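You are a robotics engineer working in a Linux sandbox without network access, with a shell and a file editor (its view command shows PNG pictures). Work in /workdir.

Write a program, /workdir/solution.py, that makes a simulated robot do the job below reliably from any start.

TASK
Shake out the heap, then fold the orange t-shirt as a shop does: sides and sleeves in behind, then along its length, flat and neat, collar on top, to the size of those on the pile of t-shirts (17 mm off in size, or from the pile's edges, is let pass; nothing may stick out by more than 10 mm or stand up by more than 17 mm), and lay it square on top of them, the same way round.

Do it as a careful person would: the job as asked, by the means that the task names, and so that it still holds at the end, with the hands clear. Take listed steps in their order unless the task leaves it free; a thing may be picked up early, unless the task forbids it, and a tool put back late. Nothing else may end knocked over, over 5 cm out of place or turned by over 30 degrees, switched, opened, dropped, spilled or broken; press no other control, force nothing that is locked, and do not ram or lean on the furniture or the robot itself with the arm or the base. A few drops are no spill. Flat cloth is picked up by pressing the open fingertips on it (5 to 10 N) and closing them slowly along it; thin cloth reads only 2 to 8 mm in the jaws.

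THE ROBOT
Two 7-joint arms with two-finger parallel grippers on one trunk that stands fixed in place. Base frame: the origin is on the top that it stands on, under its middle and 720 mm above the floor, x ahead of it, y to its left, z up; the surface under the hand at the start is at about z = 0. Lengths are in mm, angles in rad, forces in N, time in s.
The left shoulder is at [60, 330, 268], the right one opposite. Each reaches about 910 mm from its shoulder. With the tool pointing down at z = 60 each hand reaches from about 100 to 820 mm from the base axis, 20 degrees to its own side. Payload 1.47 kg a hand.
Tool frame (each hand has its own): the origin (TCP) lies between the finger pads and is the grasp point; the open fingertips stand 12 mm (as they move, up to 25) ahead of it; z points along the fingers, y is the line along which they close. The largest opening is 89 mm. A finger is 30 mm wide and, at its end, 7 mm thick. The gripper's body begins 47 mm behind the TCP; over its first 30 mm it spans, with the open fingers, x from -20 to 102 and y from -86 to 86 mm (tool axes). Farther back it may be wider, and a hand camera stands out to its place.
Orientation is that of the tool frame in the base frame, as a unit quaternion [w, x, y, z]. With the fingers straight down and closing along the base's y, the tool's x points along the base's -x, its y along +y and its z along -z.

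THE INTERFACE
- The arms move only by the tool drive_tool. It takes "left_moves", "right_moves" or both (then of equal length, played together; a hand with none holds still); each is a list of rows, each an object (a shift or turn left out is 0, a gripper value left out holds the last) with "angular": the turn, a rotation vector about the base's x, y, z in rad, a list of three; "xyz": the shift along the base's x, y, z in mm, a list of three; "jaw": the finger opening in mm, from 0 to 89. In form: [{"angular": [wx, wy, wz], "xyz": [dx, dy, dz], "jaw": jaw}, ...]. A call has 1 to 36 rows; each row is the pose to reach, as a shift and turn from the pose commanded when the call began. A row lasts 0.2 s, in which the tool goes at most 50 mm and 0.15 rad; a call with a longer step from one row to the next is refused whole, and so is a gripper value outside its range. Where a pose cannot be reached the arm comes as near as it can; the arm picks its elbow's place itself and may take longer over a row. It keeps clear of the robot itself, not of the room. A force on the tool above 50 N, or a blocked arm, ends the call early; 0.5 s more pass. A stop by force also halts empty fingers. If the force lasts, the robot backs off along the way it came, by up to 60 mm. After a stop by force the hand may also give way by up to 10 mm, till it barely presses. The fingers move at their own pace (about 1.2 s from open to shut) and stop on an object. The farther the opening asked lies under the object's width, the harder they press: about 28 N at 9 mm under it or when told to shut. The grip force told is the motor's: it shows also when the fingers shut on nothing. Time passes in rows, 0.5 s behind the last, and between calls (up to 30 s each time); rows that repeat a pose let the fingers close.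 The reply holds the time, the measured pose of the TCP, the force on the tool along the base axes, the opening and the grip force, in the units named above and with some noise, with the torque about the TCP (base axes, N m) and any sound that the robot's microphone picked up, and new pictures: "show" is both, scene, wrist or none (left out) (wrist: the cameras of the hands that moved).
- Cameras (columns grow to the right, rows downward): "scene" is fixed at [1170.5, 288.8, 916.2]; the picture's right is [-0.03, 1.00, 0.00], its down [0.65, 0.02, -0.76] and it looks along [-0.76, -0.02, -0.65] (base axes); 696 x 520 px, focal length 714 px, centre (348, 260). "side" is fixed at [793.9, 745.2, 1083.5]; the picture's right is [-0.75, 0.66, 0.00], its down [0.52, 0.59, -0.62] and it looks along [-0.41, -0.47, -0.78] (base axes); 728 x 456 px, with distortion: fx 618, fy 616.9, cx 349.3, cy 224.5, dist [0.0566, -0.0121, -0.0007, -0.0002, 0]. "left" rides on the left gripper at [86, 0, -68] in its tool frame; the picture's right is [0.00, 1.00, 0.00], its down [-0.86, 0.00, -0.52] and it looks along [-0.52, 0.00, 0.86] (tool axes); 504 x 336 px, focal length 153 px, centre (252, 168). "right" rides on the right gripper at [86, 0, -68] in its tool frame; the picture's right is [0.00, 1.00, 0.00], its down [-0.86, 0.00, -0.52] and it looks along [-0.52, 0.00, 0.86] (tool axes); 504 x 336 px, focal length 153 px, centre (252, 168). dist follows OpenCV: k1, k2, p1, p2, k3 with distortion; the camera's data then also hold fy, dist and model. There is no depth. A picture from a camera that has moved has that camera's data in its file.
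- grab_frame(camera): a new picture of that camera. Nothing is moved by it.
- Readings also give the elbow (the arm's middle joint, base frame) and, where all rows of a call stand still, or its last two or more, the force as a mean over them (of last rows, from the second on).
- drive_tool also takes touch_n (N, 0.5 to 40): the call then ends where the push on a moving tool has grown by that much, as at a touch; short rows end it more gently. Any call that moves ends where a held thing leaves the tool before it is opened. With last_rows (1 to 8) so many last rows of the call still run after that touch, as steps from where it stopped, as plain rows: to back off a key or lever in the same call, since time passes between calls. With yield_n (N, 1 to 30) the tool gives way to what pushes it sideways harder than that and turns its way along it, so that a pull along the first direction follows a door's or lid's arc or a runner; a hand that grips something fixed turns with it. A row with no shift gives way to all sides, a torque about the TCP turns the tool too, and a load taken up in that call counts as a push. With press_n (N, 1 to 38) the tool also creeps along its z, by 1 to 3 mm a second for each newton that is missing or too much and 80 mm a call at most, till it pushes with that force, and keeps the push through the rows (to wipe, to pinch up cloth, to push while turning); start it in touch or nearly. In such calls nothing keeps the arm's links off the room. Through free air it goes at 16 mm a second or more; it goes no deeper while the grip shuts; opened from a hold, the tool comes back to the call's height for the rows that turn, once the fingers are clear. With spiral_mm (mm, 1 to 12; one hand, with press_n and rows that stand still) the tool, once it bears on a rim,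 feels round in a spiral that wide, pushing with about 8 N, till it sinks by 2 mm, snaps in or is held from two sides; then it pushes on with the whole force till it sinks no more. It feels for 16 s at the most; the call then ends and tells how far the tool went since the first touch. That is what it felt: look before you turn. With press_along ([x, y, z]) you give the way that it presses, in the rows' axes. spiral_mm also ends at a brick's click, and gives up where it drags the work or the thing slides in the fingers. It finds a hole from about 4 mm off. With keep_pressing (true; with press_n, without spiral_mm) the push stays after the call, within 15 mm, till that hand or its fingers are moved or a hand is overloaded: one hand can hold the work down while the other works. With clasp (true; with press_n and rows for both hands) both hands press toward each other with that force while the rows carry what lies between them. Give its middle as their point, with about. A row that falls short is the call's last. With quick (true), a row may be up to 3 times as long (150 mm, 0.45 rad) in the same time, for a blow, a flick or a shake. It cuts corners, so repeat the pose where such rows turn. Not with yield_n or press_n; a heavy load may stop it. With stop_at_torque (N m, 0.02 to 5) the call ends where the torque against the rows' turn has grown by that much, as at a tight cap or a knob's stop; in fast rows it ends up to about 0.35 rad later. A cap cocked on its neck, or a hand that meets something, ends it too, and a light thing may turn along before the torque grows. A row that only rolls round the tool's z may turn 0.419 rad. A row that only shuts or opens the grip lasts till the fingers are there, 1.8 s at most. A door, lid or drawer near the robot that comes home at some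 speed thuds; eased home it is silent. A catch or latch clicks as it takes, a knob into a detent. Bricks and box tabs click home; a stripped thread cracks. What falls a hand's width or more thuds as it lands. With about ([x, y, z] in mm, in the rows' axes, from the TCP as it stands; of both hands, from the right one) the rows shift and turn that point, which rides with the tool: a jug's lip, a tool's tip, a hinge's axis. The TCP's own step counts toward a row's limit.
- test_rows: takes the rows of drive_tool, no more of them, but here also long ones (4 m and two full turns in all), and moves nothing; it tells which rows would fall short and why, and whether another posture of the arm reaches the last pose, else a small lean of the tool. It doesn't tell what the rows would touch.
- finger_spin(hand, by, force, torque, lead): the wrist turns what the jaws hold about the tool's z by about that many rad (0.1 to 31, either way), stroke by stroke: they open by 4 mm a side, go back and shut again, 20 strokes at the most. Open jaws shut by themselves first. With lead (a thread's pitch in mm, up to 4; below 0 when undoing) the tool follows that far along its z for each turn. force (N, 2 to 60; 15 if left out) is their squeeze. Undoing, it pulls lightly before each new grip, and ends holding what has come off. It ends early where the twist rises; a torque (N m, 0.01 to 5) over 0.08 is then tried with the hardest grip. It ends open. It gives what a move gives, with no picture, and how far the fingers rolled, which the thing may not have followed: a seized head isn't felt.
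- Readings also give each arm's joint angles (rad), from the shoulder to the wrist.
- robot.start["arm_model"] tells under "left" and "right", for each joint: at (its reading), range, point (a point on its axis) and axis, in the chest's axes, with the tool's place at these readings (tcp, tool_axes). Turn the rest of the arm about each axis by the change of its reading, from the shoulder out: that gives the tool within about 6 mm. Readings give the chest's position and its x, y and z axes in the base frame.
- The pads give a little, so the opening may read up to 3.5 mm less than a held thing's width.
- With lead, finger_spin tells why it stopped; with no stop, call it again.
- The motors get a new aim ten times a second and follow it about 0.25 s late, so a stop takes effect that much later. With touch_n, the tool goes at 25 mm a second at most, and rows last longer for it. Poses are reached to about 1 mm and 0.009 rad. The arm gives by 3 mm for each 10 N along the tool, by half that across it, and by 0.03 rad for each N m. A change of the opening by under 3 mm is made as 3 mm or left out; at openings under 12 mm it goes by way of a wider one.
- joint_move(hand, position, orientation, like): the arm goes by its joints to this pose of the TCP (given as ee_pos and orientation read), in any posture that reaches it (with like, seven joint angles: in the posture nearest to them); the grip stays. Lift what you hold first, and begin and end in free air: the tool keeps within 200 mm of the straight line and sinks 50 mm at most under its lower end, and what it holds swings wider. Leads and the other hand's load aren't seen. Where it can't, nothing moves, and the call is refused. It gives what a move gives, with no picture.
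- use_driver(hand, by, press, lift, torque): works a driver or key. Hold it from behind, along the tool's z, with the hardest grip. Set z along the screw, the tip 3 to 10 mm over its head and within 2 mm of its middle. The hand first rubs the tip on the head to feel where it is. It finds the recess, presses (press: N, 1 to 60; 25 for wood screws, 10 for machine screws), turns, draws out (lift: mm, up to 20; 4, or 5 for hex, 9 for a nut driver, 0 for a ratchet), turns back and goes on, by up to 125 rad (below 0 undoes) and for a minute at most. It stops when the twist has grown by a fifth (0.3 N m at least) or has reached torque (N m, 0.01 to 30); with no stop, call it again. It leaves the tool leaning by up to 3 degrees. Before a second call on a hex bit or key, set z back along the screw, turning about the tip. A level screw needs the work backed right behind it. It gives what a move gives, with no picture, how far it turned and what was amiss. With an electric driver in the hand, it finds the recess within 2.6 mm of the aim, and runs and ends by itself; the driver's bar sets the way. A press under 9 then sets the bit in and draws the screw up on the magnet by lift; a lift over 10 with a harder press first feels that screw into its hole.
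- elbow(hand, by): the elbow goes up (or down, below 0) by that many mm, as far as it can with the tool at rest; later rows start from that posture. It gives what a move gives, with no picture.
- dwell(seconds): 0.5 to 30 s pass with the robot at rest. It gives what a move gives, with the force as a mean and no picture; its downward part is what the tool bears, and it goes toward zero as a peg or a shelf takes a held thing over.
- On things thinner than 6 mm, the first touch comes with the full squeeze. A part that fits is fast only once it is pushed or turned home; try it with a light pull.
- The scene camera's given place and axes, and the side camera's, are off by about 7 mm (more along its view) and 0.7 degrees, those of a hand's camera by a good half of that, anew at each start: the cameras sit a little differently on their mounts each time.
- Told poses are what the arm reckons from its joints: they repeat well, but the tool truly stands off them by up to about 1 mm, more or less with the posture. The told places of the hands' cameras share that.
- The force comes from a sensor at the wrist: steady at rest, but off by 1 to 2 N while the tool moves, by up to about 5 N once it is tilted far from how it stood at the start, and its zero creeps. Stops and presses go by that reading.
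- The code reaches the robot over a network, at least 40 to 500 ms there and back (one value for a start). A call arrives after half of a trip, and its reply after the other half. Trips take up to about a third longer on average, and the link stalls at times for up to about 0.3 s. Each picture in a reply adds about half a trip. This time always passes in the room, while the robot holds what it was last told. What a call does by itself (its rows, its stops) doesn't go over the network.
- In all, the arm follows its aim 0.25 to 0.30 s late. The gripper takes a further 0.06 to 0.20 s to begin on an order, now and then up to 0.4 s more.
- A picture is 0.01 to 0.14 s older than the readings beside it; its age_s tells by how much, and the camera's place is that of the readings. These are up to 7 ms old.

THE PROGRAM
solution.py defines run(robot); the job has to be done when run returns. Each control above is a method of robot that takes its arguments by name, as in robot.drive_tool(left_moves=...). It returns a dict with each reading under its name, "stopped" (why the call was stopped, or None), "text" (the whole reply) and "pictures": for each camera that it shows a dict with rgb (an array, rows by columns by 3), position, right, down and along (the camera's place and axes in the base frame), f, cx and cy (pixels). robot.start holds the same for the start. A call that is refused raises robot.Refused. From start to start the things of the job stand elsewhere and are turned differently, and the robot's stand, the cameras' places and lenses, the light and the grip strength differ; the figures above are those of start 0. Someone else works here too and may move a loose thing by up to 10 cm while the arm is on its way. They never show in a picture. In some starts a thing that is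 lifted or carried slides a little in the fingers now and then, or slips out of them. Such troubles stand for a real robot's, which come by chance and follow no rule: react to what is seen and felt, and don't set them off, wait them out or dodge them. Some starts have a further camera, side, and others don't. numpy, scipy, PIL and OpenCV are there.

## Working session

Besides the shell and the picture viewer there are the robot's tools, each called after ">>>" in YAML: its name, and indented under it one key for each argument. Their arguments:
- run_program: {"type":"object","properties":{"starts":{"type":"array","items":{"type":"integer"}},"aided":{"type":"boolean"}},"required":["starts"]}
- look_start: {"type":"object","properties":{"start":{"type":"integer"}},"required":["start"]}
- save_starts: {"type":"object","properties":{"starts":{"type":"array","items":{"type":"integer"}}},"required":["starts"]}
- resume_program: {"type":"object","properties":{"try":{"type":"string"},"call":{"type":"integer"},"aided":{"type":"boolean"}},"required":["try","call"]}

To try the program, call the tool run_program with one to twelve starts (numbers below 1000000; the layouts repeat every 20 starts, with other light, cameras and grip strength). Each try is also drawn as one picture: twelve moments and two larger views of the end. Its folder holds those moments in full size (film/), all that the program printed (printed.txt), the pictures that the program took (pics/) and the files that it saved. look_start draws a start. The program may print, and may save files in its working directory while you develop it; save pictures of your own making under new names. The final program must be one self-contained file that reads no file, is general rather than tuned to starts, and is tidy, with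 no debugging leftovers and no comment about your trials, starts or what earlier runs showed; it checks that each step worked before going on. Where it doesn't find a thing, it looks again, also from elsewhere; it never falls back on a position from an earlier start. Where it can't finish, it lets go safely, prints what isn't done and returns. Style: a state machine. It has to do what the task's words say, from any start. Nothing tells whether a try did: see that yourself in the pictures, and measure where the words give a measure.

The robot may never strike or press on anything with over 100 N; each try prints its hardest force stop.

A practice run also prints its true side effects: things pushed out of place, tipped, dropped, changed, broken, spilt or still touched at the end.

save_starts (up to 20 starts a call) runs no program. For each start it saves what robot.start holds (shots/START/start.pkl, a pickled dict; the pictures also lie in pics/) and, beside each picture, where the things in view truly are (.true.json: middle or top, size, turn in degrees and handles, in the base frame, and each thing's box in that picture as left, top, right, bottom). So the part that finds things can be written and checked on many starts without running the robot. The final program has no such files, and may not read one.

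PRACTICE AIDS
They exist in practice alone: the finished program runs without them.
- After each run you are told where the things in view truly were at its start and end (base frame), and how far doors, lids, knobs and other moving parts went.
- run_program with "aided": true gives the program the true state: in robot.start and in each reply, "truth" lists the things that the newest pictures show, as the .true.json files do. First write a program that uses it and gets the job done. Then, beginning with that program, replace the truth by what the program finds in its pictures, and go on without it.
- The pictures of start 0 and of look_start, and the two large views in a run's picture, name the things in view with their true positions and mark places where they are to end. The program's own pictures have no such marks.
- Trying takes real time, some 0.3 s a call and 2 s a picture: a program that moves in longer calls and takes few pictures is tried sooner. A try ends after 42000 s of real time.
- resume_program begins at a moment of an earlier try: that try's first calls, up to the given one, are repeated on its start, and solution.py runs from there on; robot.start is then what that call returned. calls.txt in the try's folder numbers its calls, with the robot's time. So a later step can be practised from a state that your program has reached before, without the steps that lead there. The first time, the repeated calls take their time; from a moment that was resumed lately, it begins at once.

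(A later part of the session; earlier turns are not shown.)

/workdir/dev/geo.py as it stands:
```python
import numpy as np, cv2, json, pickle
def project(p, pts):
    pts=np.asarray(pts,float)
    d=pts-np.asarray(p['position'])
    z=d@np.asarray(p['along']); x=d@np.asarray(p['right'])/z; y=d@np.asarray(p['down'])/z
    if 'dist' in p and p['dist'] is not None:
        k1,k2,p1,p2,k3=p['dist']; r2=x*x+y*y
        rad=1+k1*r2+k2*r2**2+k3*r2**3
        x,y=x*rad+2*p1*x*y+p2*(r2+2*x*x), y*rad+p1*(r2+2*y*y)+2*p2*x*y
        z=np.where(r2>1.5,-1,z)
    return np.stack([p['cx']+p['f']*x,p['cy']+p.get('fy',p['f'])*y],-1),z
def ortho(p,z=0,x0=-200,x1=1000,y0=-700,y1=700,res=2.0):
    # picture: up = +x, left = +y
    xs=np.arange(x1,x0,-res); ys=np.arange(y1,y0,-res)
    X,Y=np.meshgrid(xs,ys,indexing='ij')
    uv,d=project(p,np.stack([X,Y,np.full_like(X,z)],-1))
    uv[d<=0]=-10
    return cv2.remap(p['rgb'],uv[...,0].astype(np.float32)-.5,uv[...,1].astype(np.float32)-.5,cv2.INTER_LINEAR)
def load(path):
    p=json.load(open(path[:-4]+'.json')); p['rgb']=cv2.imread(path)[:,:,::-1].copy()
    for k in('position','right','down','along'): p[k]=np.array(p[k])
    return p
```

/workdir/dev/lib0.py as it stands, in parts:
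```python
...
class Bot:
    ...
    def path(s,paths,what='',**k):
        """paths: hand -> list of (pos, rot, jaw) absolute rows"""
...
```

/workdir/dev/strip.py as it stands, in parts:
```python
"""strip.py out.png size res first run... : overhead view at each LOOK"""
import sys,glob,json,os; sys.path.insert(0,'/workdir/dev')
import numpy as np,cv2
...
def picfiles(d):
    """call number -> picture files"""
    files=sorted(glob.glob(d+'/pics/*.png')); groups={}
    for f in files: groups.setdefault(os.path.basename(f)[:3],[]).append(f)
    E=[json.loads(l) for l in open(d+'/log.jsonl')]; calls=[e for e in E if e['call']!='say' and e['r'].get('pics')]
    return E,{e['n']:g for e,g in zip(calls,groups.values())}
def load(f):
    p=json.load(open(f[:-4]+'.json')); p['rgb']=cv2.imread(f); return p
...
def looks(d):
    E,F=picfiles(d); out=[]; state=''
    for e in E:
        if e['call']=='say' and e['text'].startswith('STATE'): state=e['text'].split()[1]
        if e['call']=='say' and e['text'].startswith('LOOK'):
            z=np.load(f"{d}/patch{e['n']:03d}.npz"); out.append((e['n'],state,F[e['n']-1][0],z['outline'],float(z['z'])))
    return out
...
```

View /workdir/view/a.png

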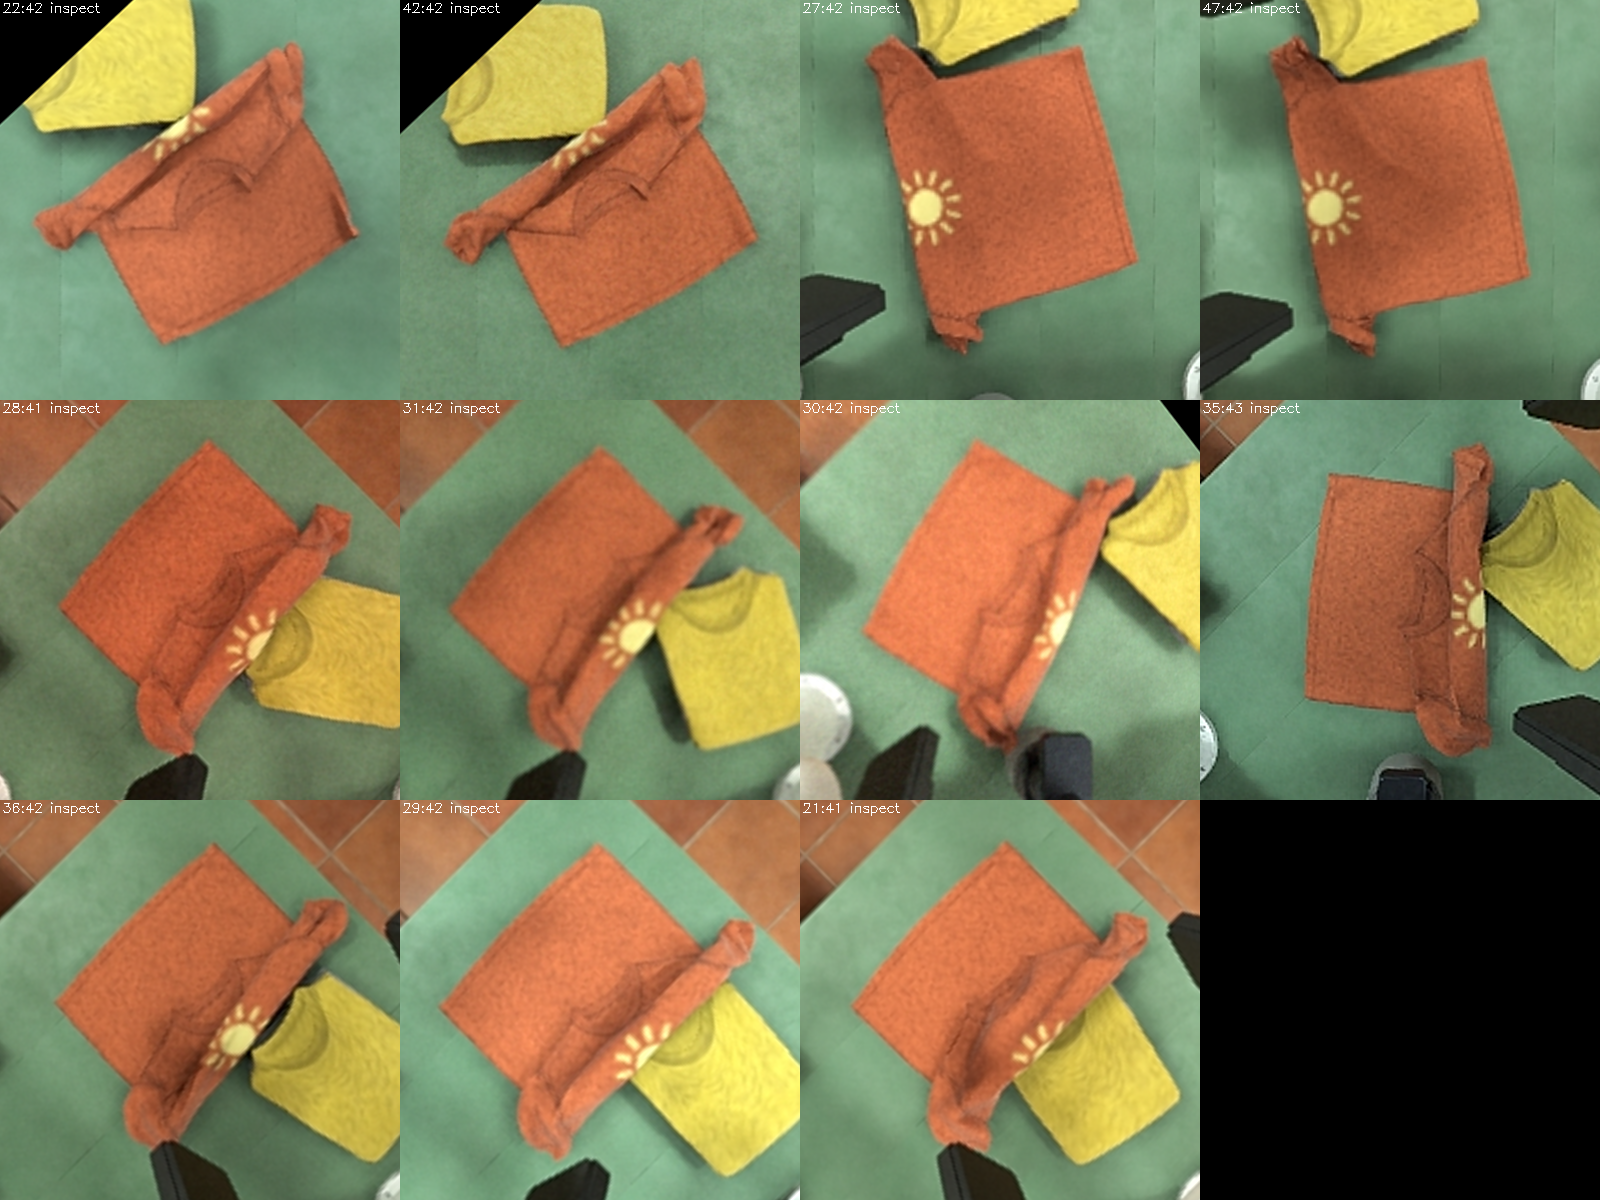

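```bash
cd /workdir; cat > dev/seq.py <<'E'
"""seq.py out run first last cam [scale] [crop x0,y0,x1,y1] : the pictures of one camera between two calls"""
import sys,os; sys.path.insert(0,'/workdir/dev')
from strip import *
def seq(d,a,b,cams,crop=None,k=1.):
    E,F=picfiles(d); out=[]
    for cam in cams:
        for n,g in F.items():
            for f in g:
                if a<=n<=b and f.endswith(cam+'.png'):
                    im=cv2.imread(f)
                    if crop: im=im[crop[1]:crop[3],crop[0]:crop[2]]
                    im=cv2.resize(im,None,fx=k,fy=k,interpolation=cv2.INTER_CUBIC); cv2.putText(im,f"{d.split('start')[-1]}:{n} {cam}",(2,12),0,.45,(255,255,255),1); out.append(im)
    return out
def sheet(ims,cols,out):
    h=max(i.shape[0] for i in ims); w=max(i.shape[1] for i in ims)
    ims=[np.pad(i,((0,h-i.shape[0]),(0,w-i.shape[1]),(0,0))) for i in ims]; ims+=[ims[0]*0]*(-len(ims)%cols)
    cv2.imwrite(out,np.vstack([np.hstack(ims[i:i+cols]) for i in range(0,len(ims),cols)]))
E
python3 - <<'E'
import sys; sys.path.insert(0,'/workdir/dev')
from seq import *
ims=[]
for d,a,b in(('runs/010_start22',88,100),('runs/010_start42',85,98)):
    for c in('left','right'):
        s=seq(d,a,b,[c],(132,50,372,270),1.25); print(len(s)); ims+=(s+[s[0]*0]*6)[:6]
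sheet(ims,6,'view/a.png')
E
```

```text
6
6
7
7
```

View /workdir/view/a.png

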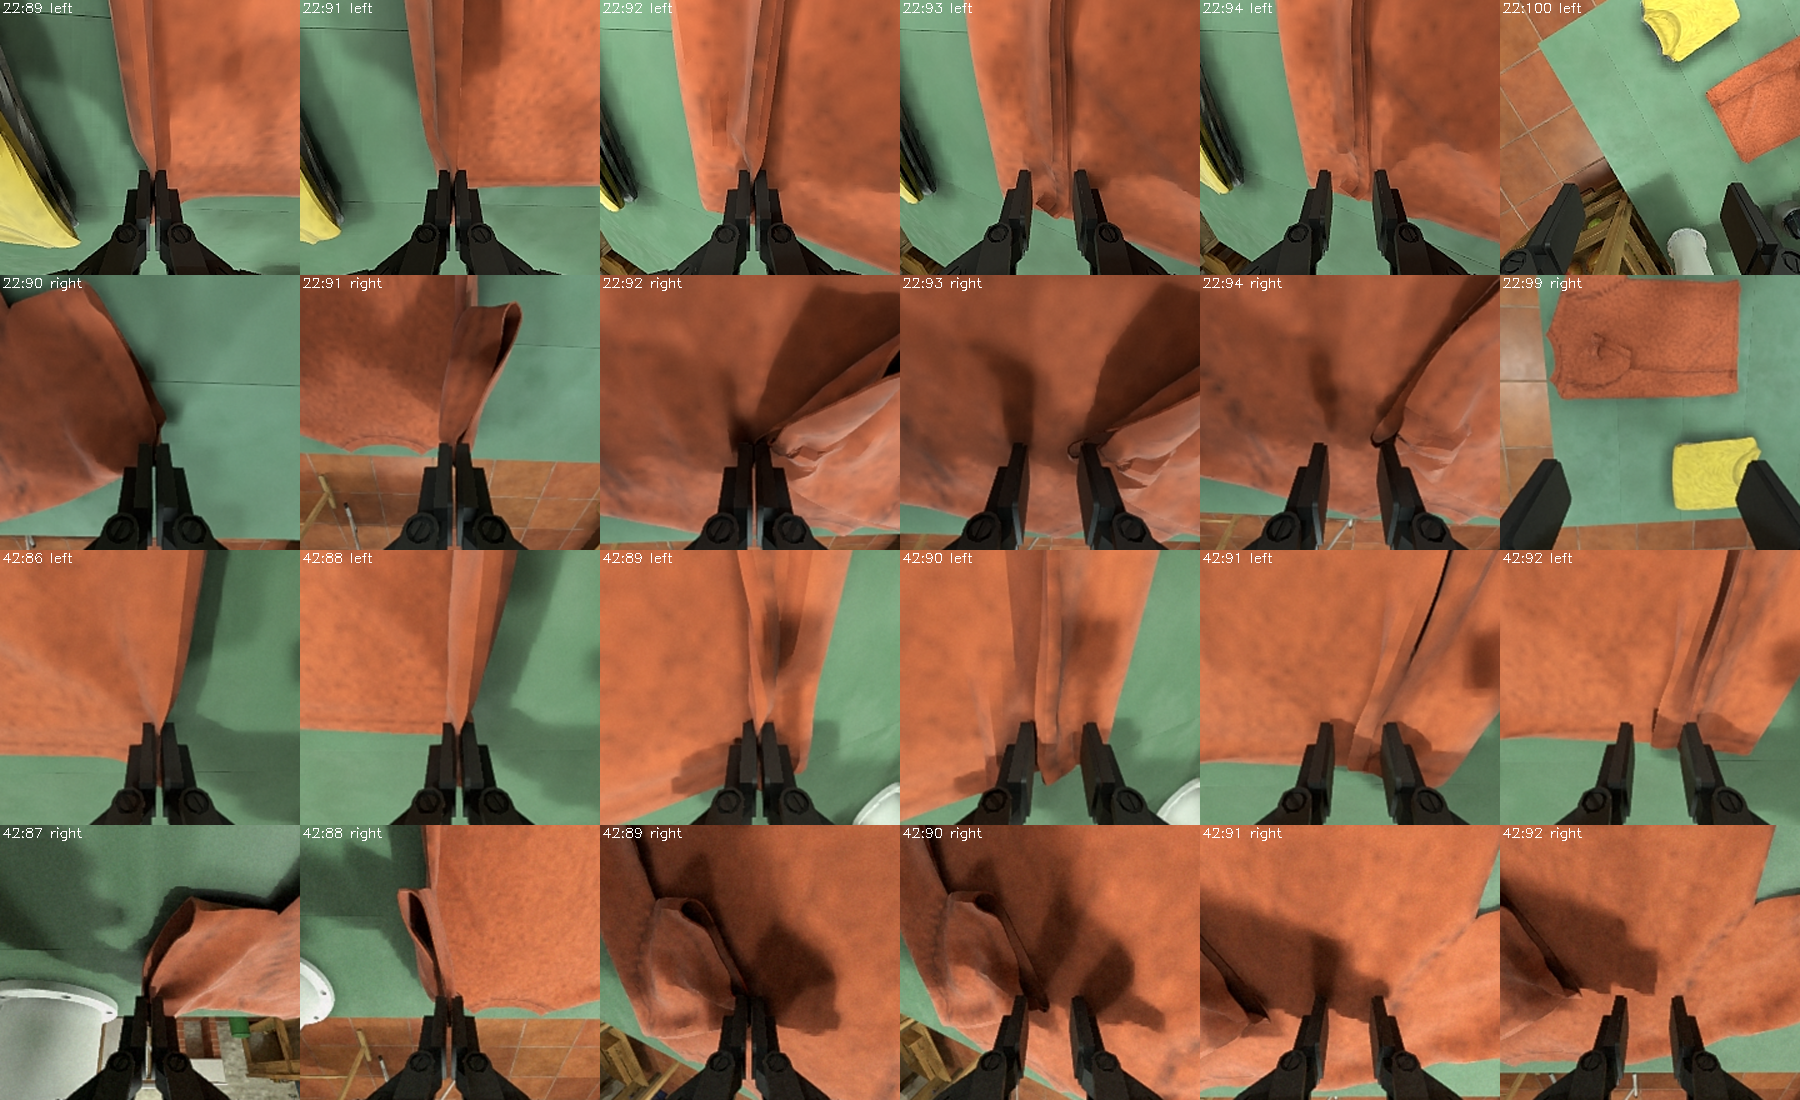

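```bash
cd /workdir; python3 - <<'E'
import sys; sys.path.insert(0,'/workdir/dev')
from seq import *
ims=[]
for s,i in((22,3),(42,3),(22,4),(42,4),(36,6),(28,4)):
    n,state,f,o,z=looks(f'runs/010_start{s}')[i]; c=(o.min(0)+o.max(0))/2
    im=top(load(f),c,470,.8,z); cv2.putText(im,f'{s}:{n}',(2,12),0,.5,(255,255,255)); ims.append(im)
sheet(ims,3,'view/a.png')
E
```

```text
(no output)
```

View /workdir/view/a.png

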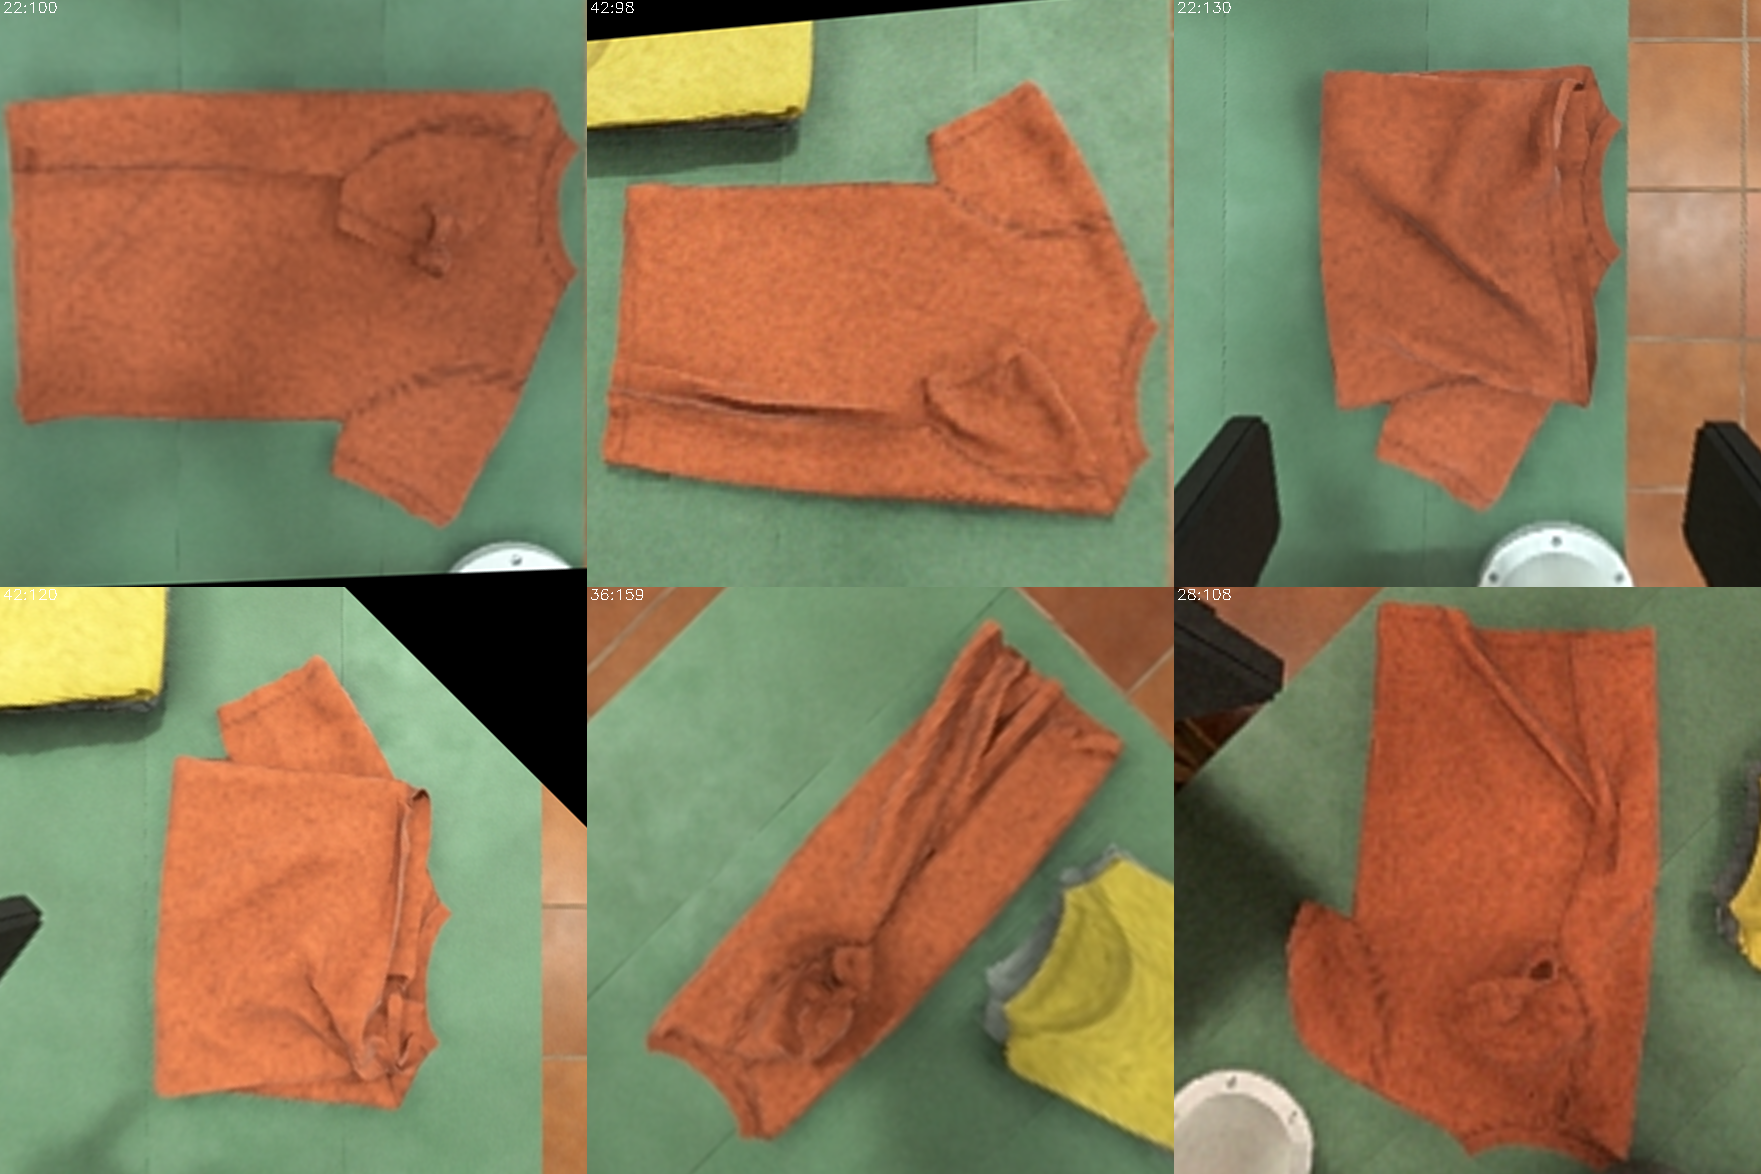

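View /workdir/runs/010_start22/film.png

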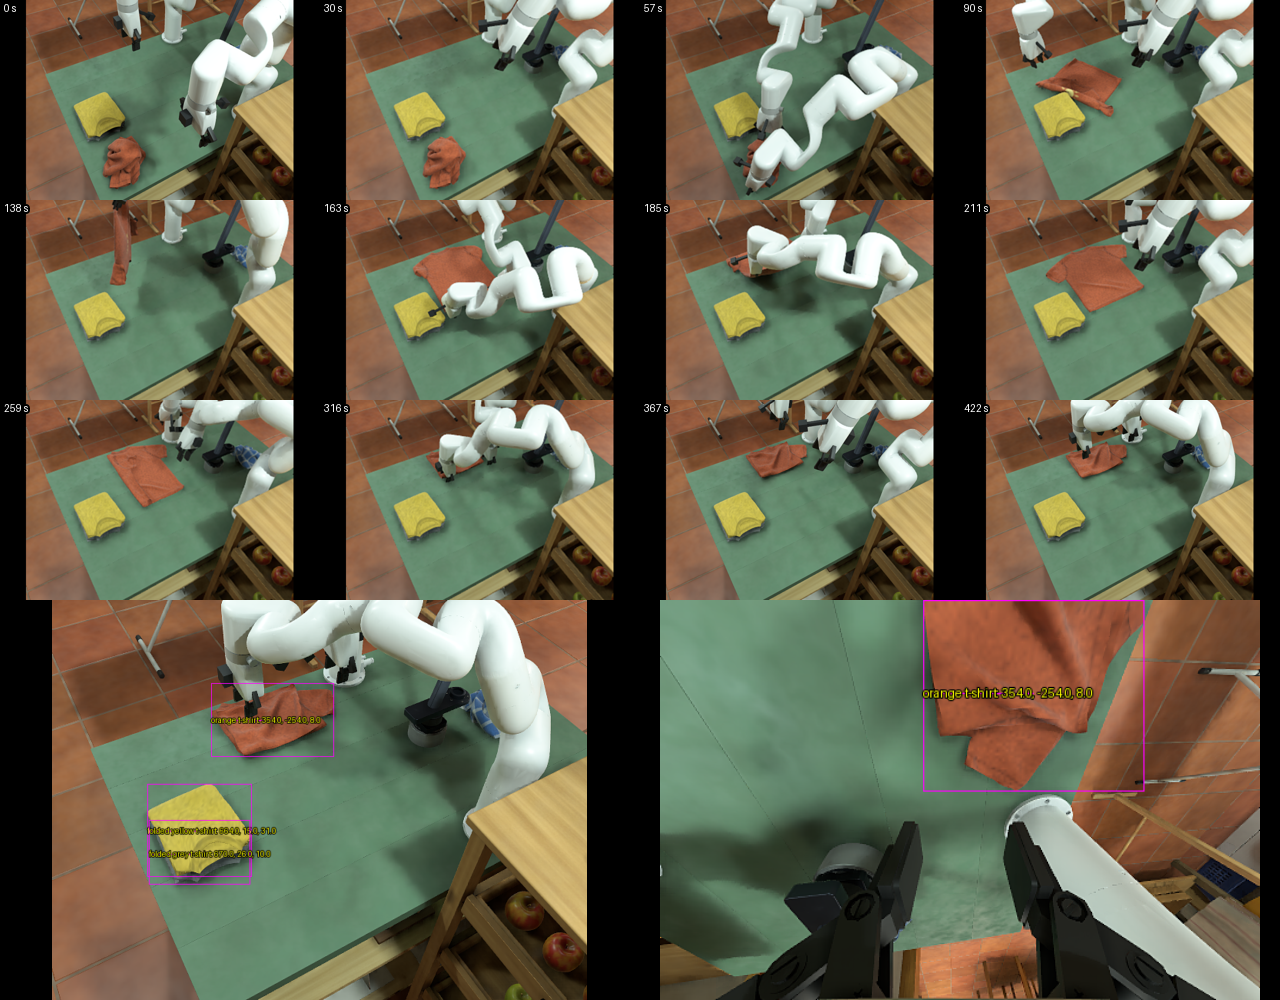

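```bash
cd /workdir; cat > dev/calls.py <<'E'
import sys,json,numpy as np
d,a,b=sys.argv[1],int(sys.argv[2]),int(sys.argv[3])
for l in open(d+'/log.jsonl'):
    e=json.loads(l)
    if not a<=e['n']<=b: continue
    if e['call']=='say': print('   ',e['text'][:200]); continue
    r=e['r']; k=e['args']; o={x:y for x,y in k.items() if 'moves' not in x and x not in('like','orientation','position','press_along')}
    n=max([len(v) for x,v in k.items() if 'moves' in x]+[0])
    if e['call']=='grab_frame' or 'refused' in r: continue
    f=lambda v:' '.join(f'{x:.0f}' for x in v)
    print(e['n'],e['call'][:5],n,''.join(x[0] for x in k if 'moves' in x),o or '','t',r['t'],'|',' | '.join(f"{f(r[h+'_ee_pos'])} F {f(r[h+'_wrist_force'])} w {r[h+'_width']}" for h in('left','right')),(r.get('stopped') or '')[:70])
E
python3 dev/calls.py runs/010_start29 130 139; python3 dev/calls.py runs/010_start47 182 190;  python3 dev/calls.py runs/010_start31 144 151; python3 dev/calls.py runs/010_start31 176 184; python3 dev/calls.py runs/010_start22 84 95; python3 dev/calls.py runs/010_start22 103 108
```

```text
130 joint 0  {'hand': 'right'} t 294.0 | 324 357 588 F -0 -0 -0 w 88.8 | 242 310 156 F -0 -0 0 w 88.8 
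131 joint 0  {'hand': 'left'} t 296.1 | 496 198 156 F 0 -0 -0 w 88.8 | 242 310 156 F -0 -0 0 w 88.8 
134 drive 9 lr  t 299.5 | 496 201 74 F -0 -0 -0 w 29.5 | 240 311 80 F 0 -0 0 w 36.5 
135 drive 3 lr {'press_n': 7.0} t 300.7 | 496 200 65 F -0 0 -0 w 29.5 | 240 311 71 F 0 0 0 w 36.5 
136 drive 3 lr {'press_n': 7.0} t 301.9 | 496 201 55 F 0 0 -1 w 29.5 | 240 311 62 F 0 0 0 w 36.5 
137 drive 3 lr {'press_n': 7.0} t 303.1 | 496 200 46 F -0 0 -1 w 29.5 | 240 311 53 F 0 -0 0 w 36.5 
138 drive 3 lr {'press_n': 7.0} t 304.3 | 496 201 36 F -0 0 -1 w 29.5 | 240 311 43 F 0 -0 0 w 36.5 
139 drive 3 lr {'press_n': 7.0} t 305.5 | 496 201 27 F -0 0 1 w 29.5 | 240 312 35 F 0 -0 0 w 36.5 
    SETBACK fold_sides the fingertips find nothing to press on
182 joint 0  {'hand': 'right'} t 474.2 | 243 -170 164 F 0 0 -0 w 88.7 | 422 -154 164 F 0 0 0 w 88.7 
185 drive 9 lr  t 477.5 | 243 -177 38 F 0 0 2 w 45.6 | 423 -162 37 F -1 0 2 w 46.0 
186 drive 3 lr {'press_n': 7.0} t 478.7 | 244 -178 36 F 1 -2 4 w 46.4 | 424 -162 34 F -1 -2 3 w 46.7 
187 drive 3 lr {'press_n': 7.0} t 479.9 | 244 -178 34 F 1 -2 4 w 46.7 | 425 -162 32 F -1 -1 3 w 46.7 
188 drive 3 lr {'press_n': 7.0} t 481.1 | 243 -178 30 F -0 -2 3 w 47.1 | 425 -162 30 F 1 -1 3 w 47.1 
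189 drive 3 lr {'press_n': 7.0} t 482.4 | 243 -178 27 F 1 -1 3 w 47.7 | 424 -162 27 F -0 -1 3 w 47.7 
190 drive 3 lr {'press_n': 7.0} t 483.6 | 244 -178 25 F 1 -2 4 w 47.7 | 424 -163 24 F -1 -2 4 w 48.1 
    SETBACK stack the fingertips find nothing to press on
146 drive 8 rl  t 334.3 | 493 89 35 F -0 -0 2 w 41.2 | 459 -80 35 F -1 -1 3 w 41.6 
147 drive 3 rl {'press_n': 7.0} t 335.5 | 495 89 32 F 1 -1 4 w 42.0 | 460 -80 33 F 0 -1 4 w 42.0 
148 drive 3 rl {'press_n': 7.0} t 336.8 | 496 89 32 F 2 -0 5 w 42.0 | 461 -80 32 F 1 -0 5 w 42.0 
149 drive 3 r {'press_n': 7.0} t 338.1 | 496 89 32 F 2 -1 5 w 42.0 | 461 -80 30 F 1 -1 5 w 42.4 
150 drive 3 r {'press_n': 7.0} t 339.3 | 496 89 32 F 2 -0 4 w 42.0 | 461 -80 29 F 1 -0 4 w 42.4 
151 drive 3 r {'press_n': 7.0} t 340.6 | 496 89 32 F 2 -1 5 w 42.0 | 461 -80 28 F 1 -0 4 w 42.8 
    SETBACK fold_length the fingertips find nothing to press on
176 joint 0  {'hand': 'right'} t 388.9 | 168 118 157 F -0 -0 -0 w 88.7 | 180 -79 158 F -0 0 0 w 88.7 
179 drive 9 lr  t 392.2 | 170 113 29 F -1 2 4 w 40.5 | 178 -75 29 F -1 -3 8 w 40.1 
180 drive 10 lr  t 393.8 | 180 114 28 F 1 1 2 w 1.1 | 188 -74 27 F 1 -1 2 w 7.6 stopped in row 5 (right hand): the force on the tool passed its limit 
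    JAWS [1.1, 7.6]
183 drive 7 lr {'show': 'wrist'} t 396.2 | 292 127 184 F -0 -0 -0 w 0.0 | 306 -70 183 F -0 -0 0 w 0.0 stopped in row 7 (left hand): the held thing left the tool; the comman
184 drive 1 lr {'show': 'wrist'} t 397.1 | 294 126 184 F -0 -0 0 w 0.0 | 306 -70 184 F -0 -0 -0 w 0.0 
86 drive 9 lr  t 222.0 | 530 19 29 F -0 0 2 w 36.0 | 630 -268 28 F -1 -1 6 w 28.0 
87 drive 3 l {'press_n': 7.0} t 223.3 | 531 18 28 F -1 2 7 w 36.4 | 630 -268 28 F -1 -1 6 w 28.0 
88 drive 10 lr  t 226.0 | 511 18 46 F 0 0 -0 w 2.8 | 616 -269 46 F 0 0 -0 w 1.6 
    JAWS [2.8, 1.6]
91 drive 9 lr {'show': 'wrist'} t 229.0 | 467 22 72 F -0 0 -0 w 2.8 | 475 -273 157 F 0 0 -0 w 1.6 
92 drive 7 lr {'show': 'wrist'} t 231.2 | 417 21 31 F 0 0 0 w 2.8 | 341 -275 33 F 1 0 2 w 1.6 
93 drive 6 lr {'show': 'wrist'} t 233.2 | 404 20 38 F 0 -0 -0 w 28.0 | 328 -276 32 F 1 1 0 w 27.6 
94 drive 3 lr {'show': 'wrist'} t 234.7 | 398 20 56 F 0 0 -0 w 28.0 | 323 -275 50 F 0 0 -0 w 27.6 
95 drive 3 lr  t 237.0 | 404 20 168 F -0 0 -1 w 28.0 | 319 -277 168 F 0 0 -0 w 27.6 
103 joint 0  {'hand': 'right'} t 251.3 | 424 259 468 F -0 0 -0 w 88.8 | 144 -264 162 F 0 0 0 w 88.8 
104 joint 0  {'hand': 'left'} t 253.4 | 219 14 160 F -0 0 -0 w 88.8 | 144 -264 162 F 0 0 -0 w 88.8 
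107 drive 9 lr  t 256.0 | 218 15 107 F -0 -0 0 w 36.0 | 142 -260 108 F 0 0 -0 w 30.0 stopped in row 4 (right hand): the arm was blocked (arm near the robot
    SETBACK fold_sides a hand met something on its way down
108 drive 1 r  t 256.9 | 218 14 107 F -0 0 -0 w 36.0 | 141 -260 107 F 0 0 -0 w 30.0 
```

```bash
cd /workdir; python3 dev/calls.py runs/010_start47 62 76 | cut -c1-170; python3 dev/calls.py runs/010_start35 68 76| cut -c1-170; python3 - <<'E'
import json
for s,n in((29,134),(22,107),(22,71),(31,180)):
  for l in open(f'runs/010_start{s}/log.jsonl'):
    e=json.loads(l)
    if e['n']==n and e['call']=='drive_tool':
        print(e['r']['text'][:520].replace('\n',' | ')); print([ (h,[round(v) for v in m[-1]['xyz']]) for h,m in e['args'].items() if 'moves' in h]); print()
E
grep -h -o '"stopped": "[^"]*left the tool' runs/0{05,06,07,10}_*/log.jsonl | wc -l; grep -l 'left the tool' runs/0*/log.jsonl
```

```text
62 drive 32 lr  t 171.7 | 473 147 26 F -1 0 0 w 3.2 | 165 115 26 F 1 -0 3 w 2.9 
    TRUE lay wiggle [[19, 167, 11], [30, -159, 4], [287, 171, 8], [307, -177, 21], [433, 22, 2]] top 26.0 open 0.85
64 drive 22 lr  t 176.8 | 507 -282 507 F -1 0 -1 w 3.2 | 217 -331 511 F 2 1 0 w 2.9 
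    skip brush -23
    skip drop -14
65 drive 2 lr  t 178.1 | 508 -282 463 F -1 0 -0 w 3.2 | 216 -330 463 F 2 1 1 w 2.9 
66 drive 6 lr {'quick': True} t 180.8 | 474 126 53 F -1 0 -0 w 3.2 | 167 94 53 F 1 0 -0 w 2.9 
67 drive 3 lr  t 182.3 | 472 146 26 F -1 -1 1 w 3.2 | 165 114 26 F 1 -0 -0 w 2.9 
    TRUE lay quick [[20, 167, 10], [31, -159, 4], [324, 168, 6], [329, -196, 15], [438, 23, 3]] top 26.0 open 0.9
69 drive 22 lr  t 188.3 | 508 -280 507 F -1 -0 -0 w 3.2 | 216 -330 510 F 2 1 0 w 2.9 
    skip C -15
    skip arc -14
    skip drag -13
70 drive 36 lr  t 196.7 | 502 -200 421 F 0 0 -0 w 27.9 | 207 -248 423 F 1 0 1 w 27.6 
71 drive 36 lr  t 204.5 | 494 -121 335 F 0 0 -0 w 27.9 | 197 -165 336 F 0 0 0 w 27.6 
72 drive 36 lr  t 212.3 | 488 -42 249 F 0 0 -0 w 27.9 | 188 -82 250 F 0 0 0 w 27.6 
73 drive 36 lr  t 220.1 | 481 38 163 F 0 0 -0 w 27.9 | 178 -0 163 F 0 0 -0 w 27.6 
74 drive 36 lr  t 227.9 | 475 117 77 F 0 0 -0 w 27.9 | 168 83 77 F 0 0 -0 w 27.6 
75 drive 27 lr  t 234.5 | 471 159 163 F 0 0 -0 w 27.9 | 164 126 162 F 0 0 -0 w 27.6 
    STATE inspect t 234.5 real 3551
76 joint 0  {'hand': 'right'} t 237.9 | 471 159 162 F 0 0 -0 w 27.9 | 395 -498 478 F -1 0 -2 w 27.6 
68 drive 27 lr  t 186.8 | 501 160 25 F -1 -1 1 w 3.0 | 471 -144 27 F -1 1 3 w 3.0 
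    TRUE lay arc [[24, 169, 1], [25, -160, 1], [314, 183, 7], [323, -155, 8], [420, 22, 2]] top 48.0 open 0.89
70 drive 19 lr  t 191.5 | 57 201 512 F -0 -1 -1 w 3.0 | 24 -98 506 F -0 1 -0 w 3.0 
    skip arcquick -32
    skip drag -60
    skip wiggle -20
    skip brush -56
    skip drop -27
71 drive 36 lr  t 199.8 | 140 193 425 F -0 -0 -0 w 27.8 | 107 -107 421 F -0 -0 -0 w 28.1 
72 drive 36 lr  t 207.7 | 223 186 338 F -0 0 -0 w 27.8 | 190 -116 335 F -0 -0 -0 w 28.1 
73 drive 36 lr  t 215.5 | 305 178 251 F -0 0 0 w 27.8 | 272 -124 249 F -0 -0 0 w 28.1 
74 drive 36 lr  t 223.4 | 388 172 164 F 0 -0 0 w 27.8 | 356 -133 164 F -1 0 -0 w 28.1 
75 drive 36 lr  t 231.3 | 470 163 77 F -0 -0 0 w 27.8 | 439 -141 77 F -0 -0 0 w 28.1 
76 drive 27 lr  t 238.2 | 514 159 161 F 0 0 0 w 27.8 | 484 -146 162 F -0 -0 0 w 28.1 
    STATE inspect t 238.2 real 4716
t: 299.5 | left_ee_pos: [496.2, 200.6, 74.4] | left_orientation: [0.067, 0.992, -0.104, -0.005] | left_wrist_force: [-0.1, -0.1, -0.4] | left_torque: [0.0, -0.01, 0.01] | left_width: 29.5 | left_gripper_force: 0.0 | left_joint angles: [0.168, 0.195, 0.077, 2.293, 0.195, 0.654, -0.122] | left_elbow: [166.2, 308.1, 545.0] | right_ee_pos: [240.1, 311.4, 80.2] | right_orientation: [0.003, 0.105, 0.994, 0.003] | right_wrist_force: [0.1, -0.1, 0.1] | right_torque: [0.01, 0.02, 0.0] | right_width: 36.5 | right_gripper_force: 0.0 | right_joint angles: 
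[('left_moves', [0, 3, -132]), ('right_moves', [-1, 1, -131])]

t: 256.0 | left_ee_pos: [217.6, 14.7, 106.8] | left_orientation: [-0.12, 0.706, -0.689, 0.112] | left_wrist_force: [-0.1, -0.1, 0.1] | left_torque: [0.0, -0.01, -0.01] | left_width: 36.0 | left_gripper_force: 0.2 | left_joint angles: [1.066, -0.232, 0.175, 2.707, -0.489, 0.623, 0.082] | left_elbow: [44.0, 339.9, 565.1] | right_ee_pos: [141.6, -260.3, 108.1] | right_orientation: [0.125, 0.799, 0.554, -0.2] | right_wrist_force: [0.5, 0.2, -0.2] | right_torque: [-0.05, 0.06, -0.01] | right_width: 30.0 | right_gripper_force: 0.1 | right_joint angle
[('left_moves', [-5, 0, -129]), ('right_moves', [-6, 6, -133])]

t: 200.0 | left_ee_pos: [529.9, 43.9, 36.1] | left_orientation: [0.21, 0.978, -0.002, 0.005] | left_wrist_force: [-1.4, 0.0, -0.3] | left_torque: [-0.01, -0.02, 0.01] | left_width: 3.2 | left_gripper_force: 7.5 | left_joint angles: [-0.541, 0.86, 1.005, 2.07, -0.642, 0.482, 0.784] | left_elbow: [289.2, 415.8, 438.1] | right_ee_pos: [234.2, 44.4, 36.7] | right_orientation: [0.22, 0.976, -0.002, -0.001] | right_wrist_force: [1.8, -0.2, -0.3] | right_torque: [0.01, 0.04, -0.03] | right_width: 3.2 | right_gripper_force: 5.0 | right_joint angles: [0
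[('left_moves', [13, 427, -479]), ('right_moves', [-2, 449, -484])]

t: 393.8 | left_ee_pos: [179.6, 113.6, 28.3] | left_orientation: [-0.092, 0.851, -0.516, -0.026] | left_wrist_force: [0.6, 0.7, 2.5] | left_torque: [-0.03, 0.0, 0.0] | left_width: 1.1 | left_gripper_force: 5.1 | left_joint angles: [1.0, -0.18, 0.143, 2.908, -0.182, 0.567, 0.209] | left_elbow: [52.9, 326.9, 565.9] | right_ee_pos: [187.8, -74.4, 27.2] | right_orientation: [-0.035, 0.765, -0.638, 0.077] | right_wrist_force: [0.8, -0.7, 1.9] | right_torque: [0.07, -0.03, 0.01] | right_width: 7.6 | right_gripper_force: 0.1 | right_joint angles: [0.8
[('left_moves', [17, 2, 19]), ('right_moves', [18, 0, 19])]

3
runs/006_start2/log.jsonl
runs/006_start7/log.jsonl
runs/010_start31/log.jsonlgrep: runs/005_*/log.jsonl: No such file or directory
```

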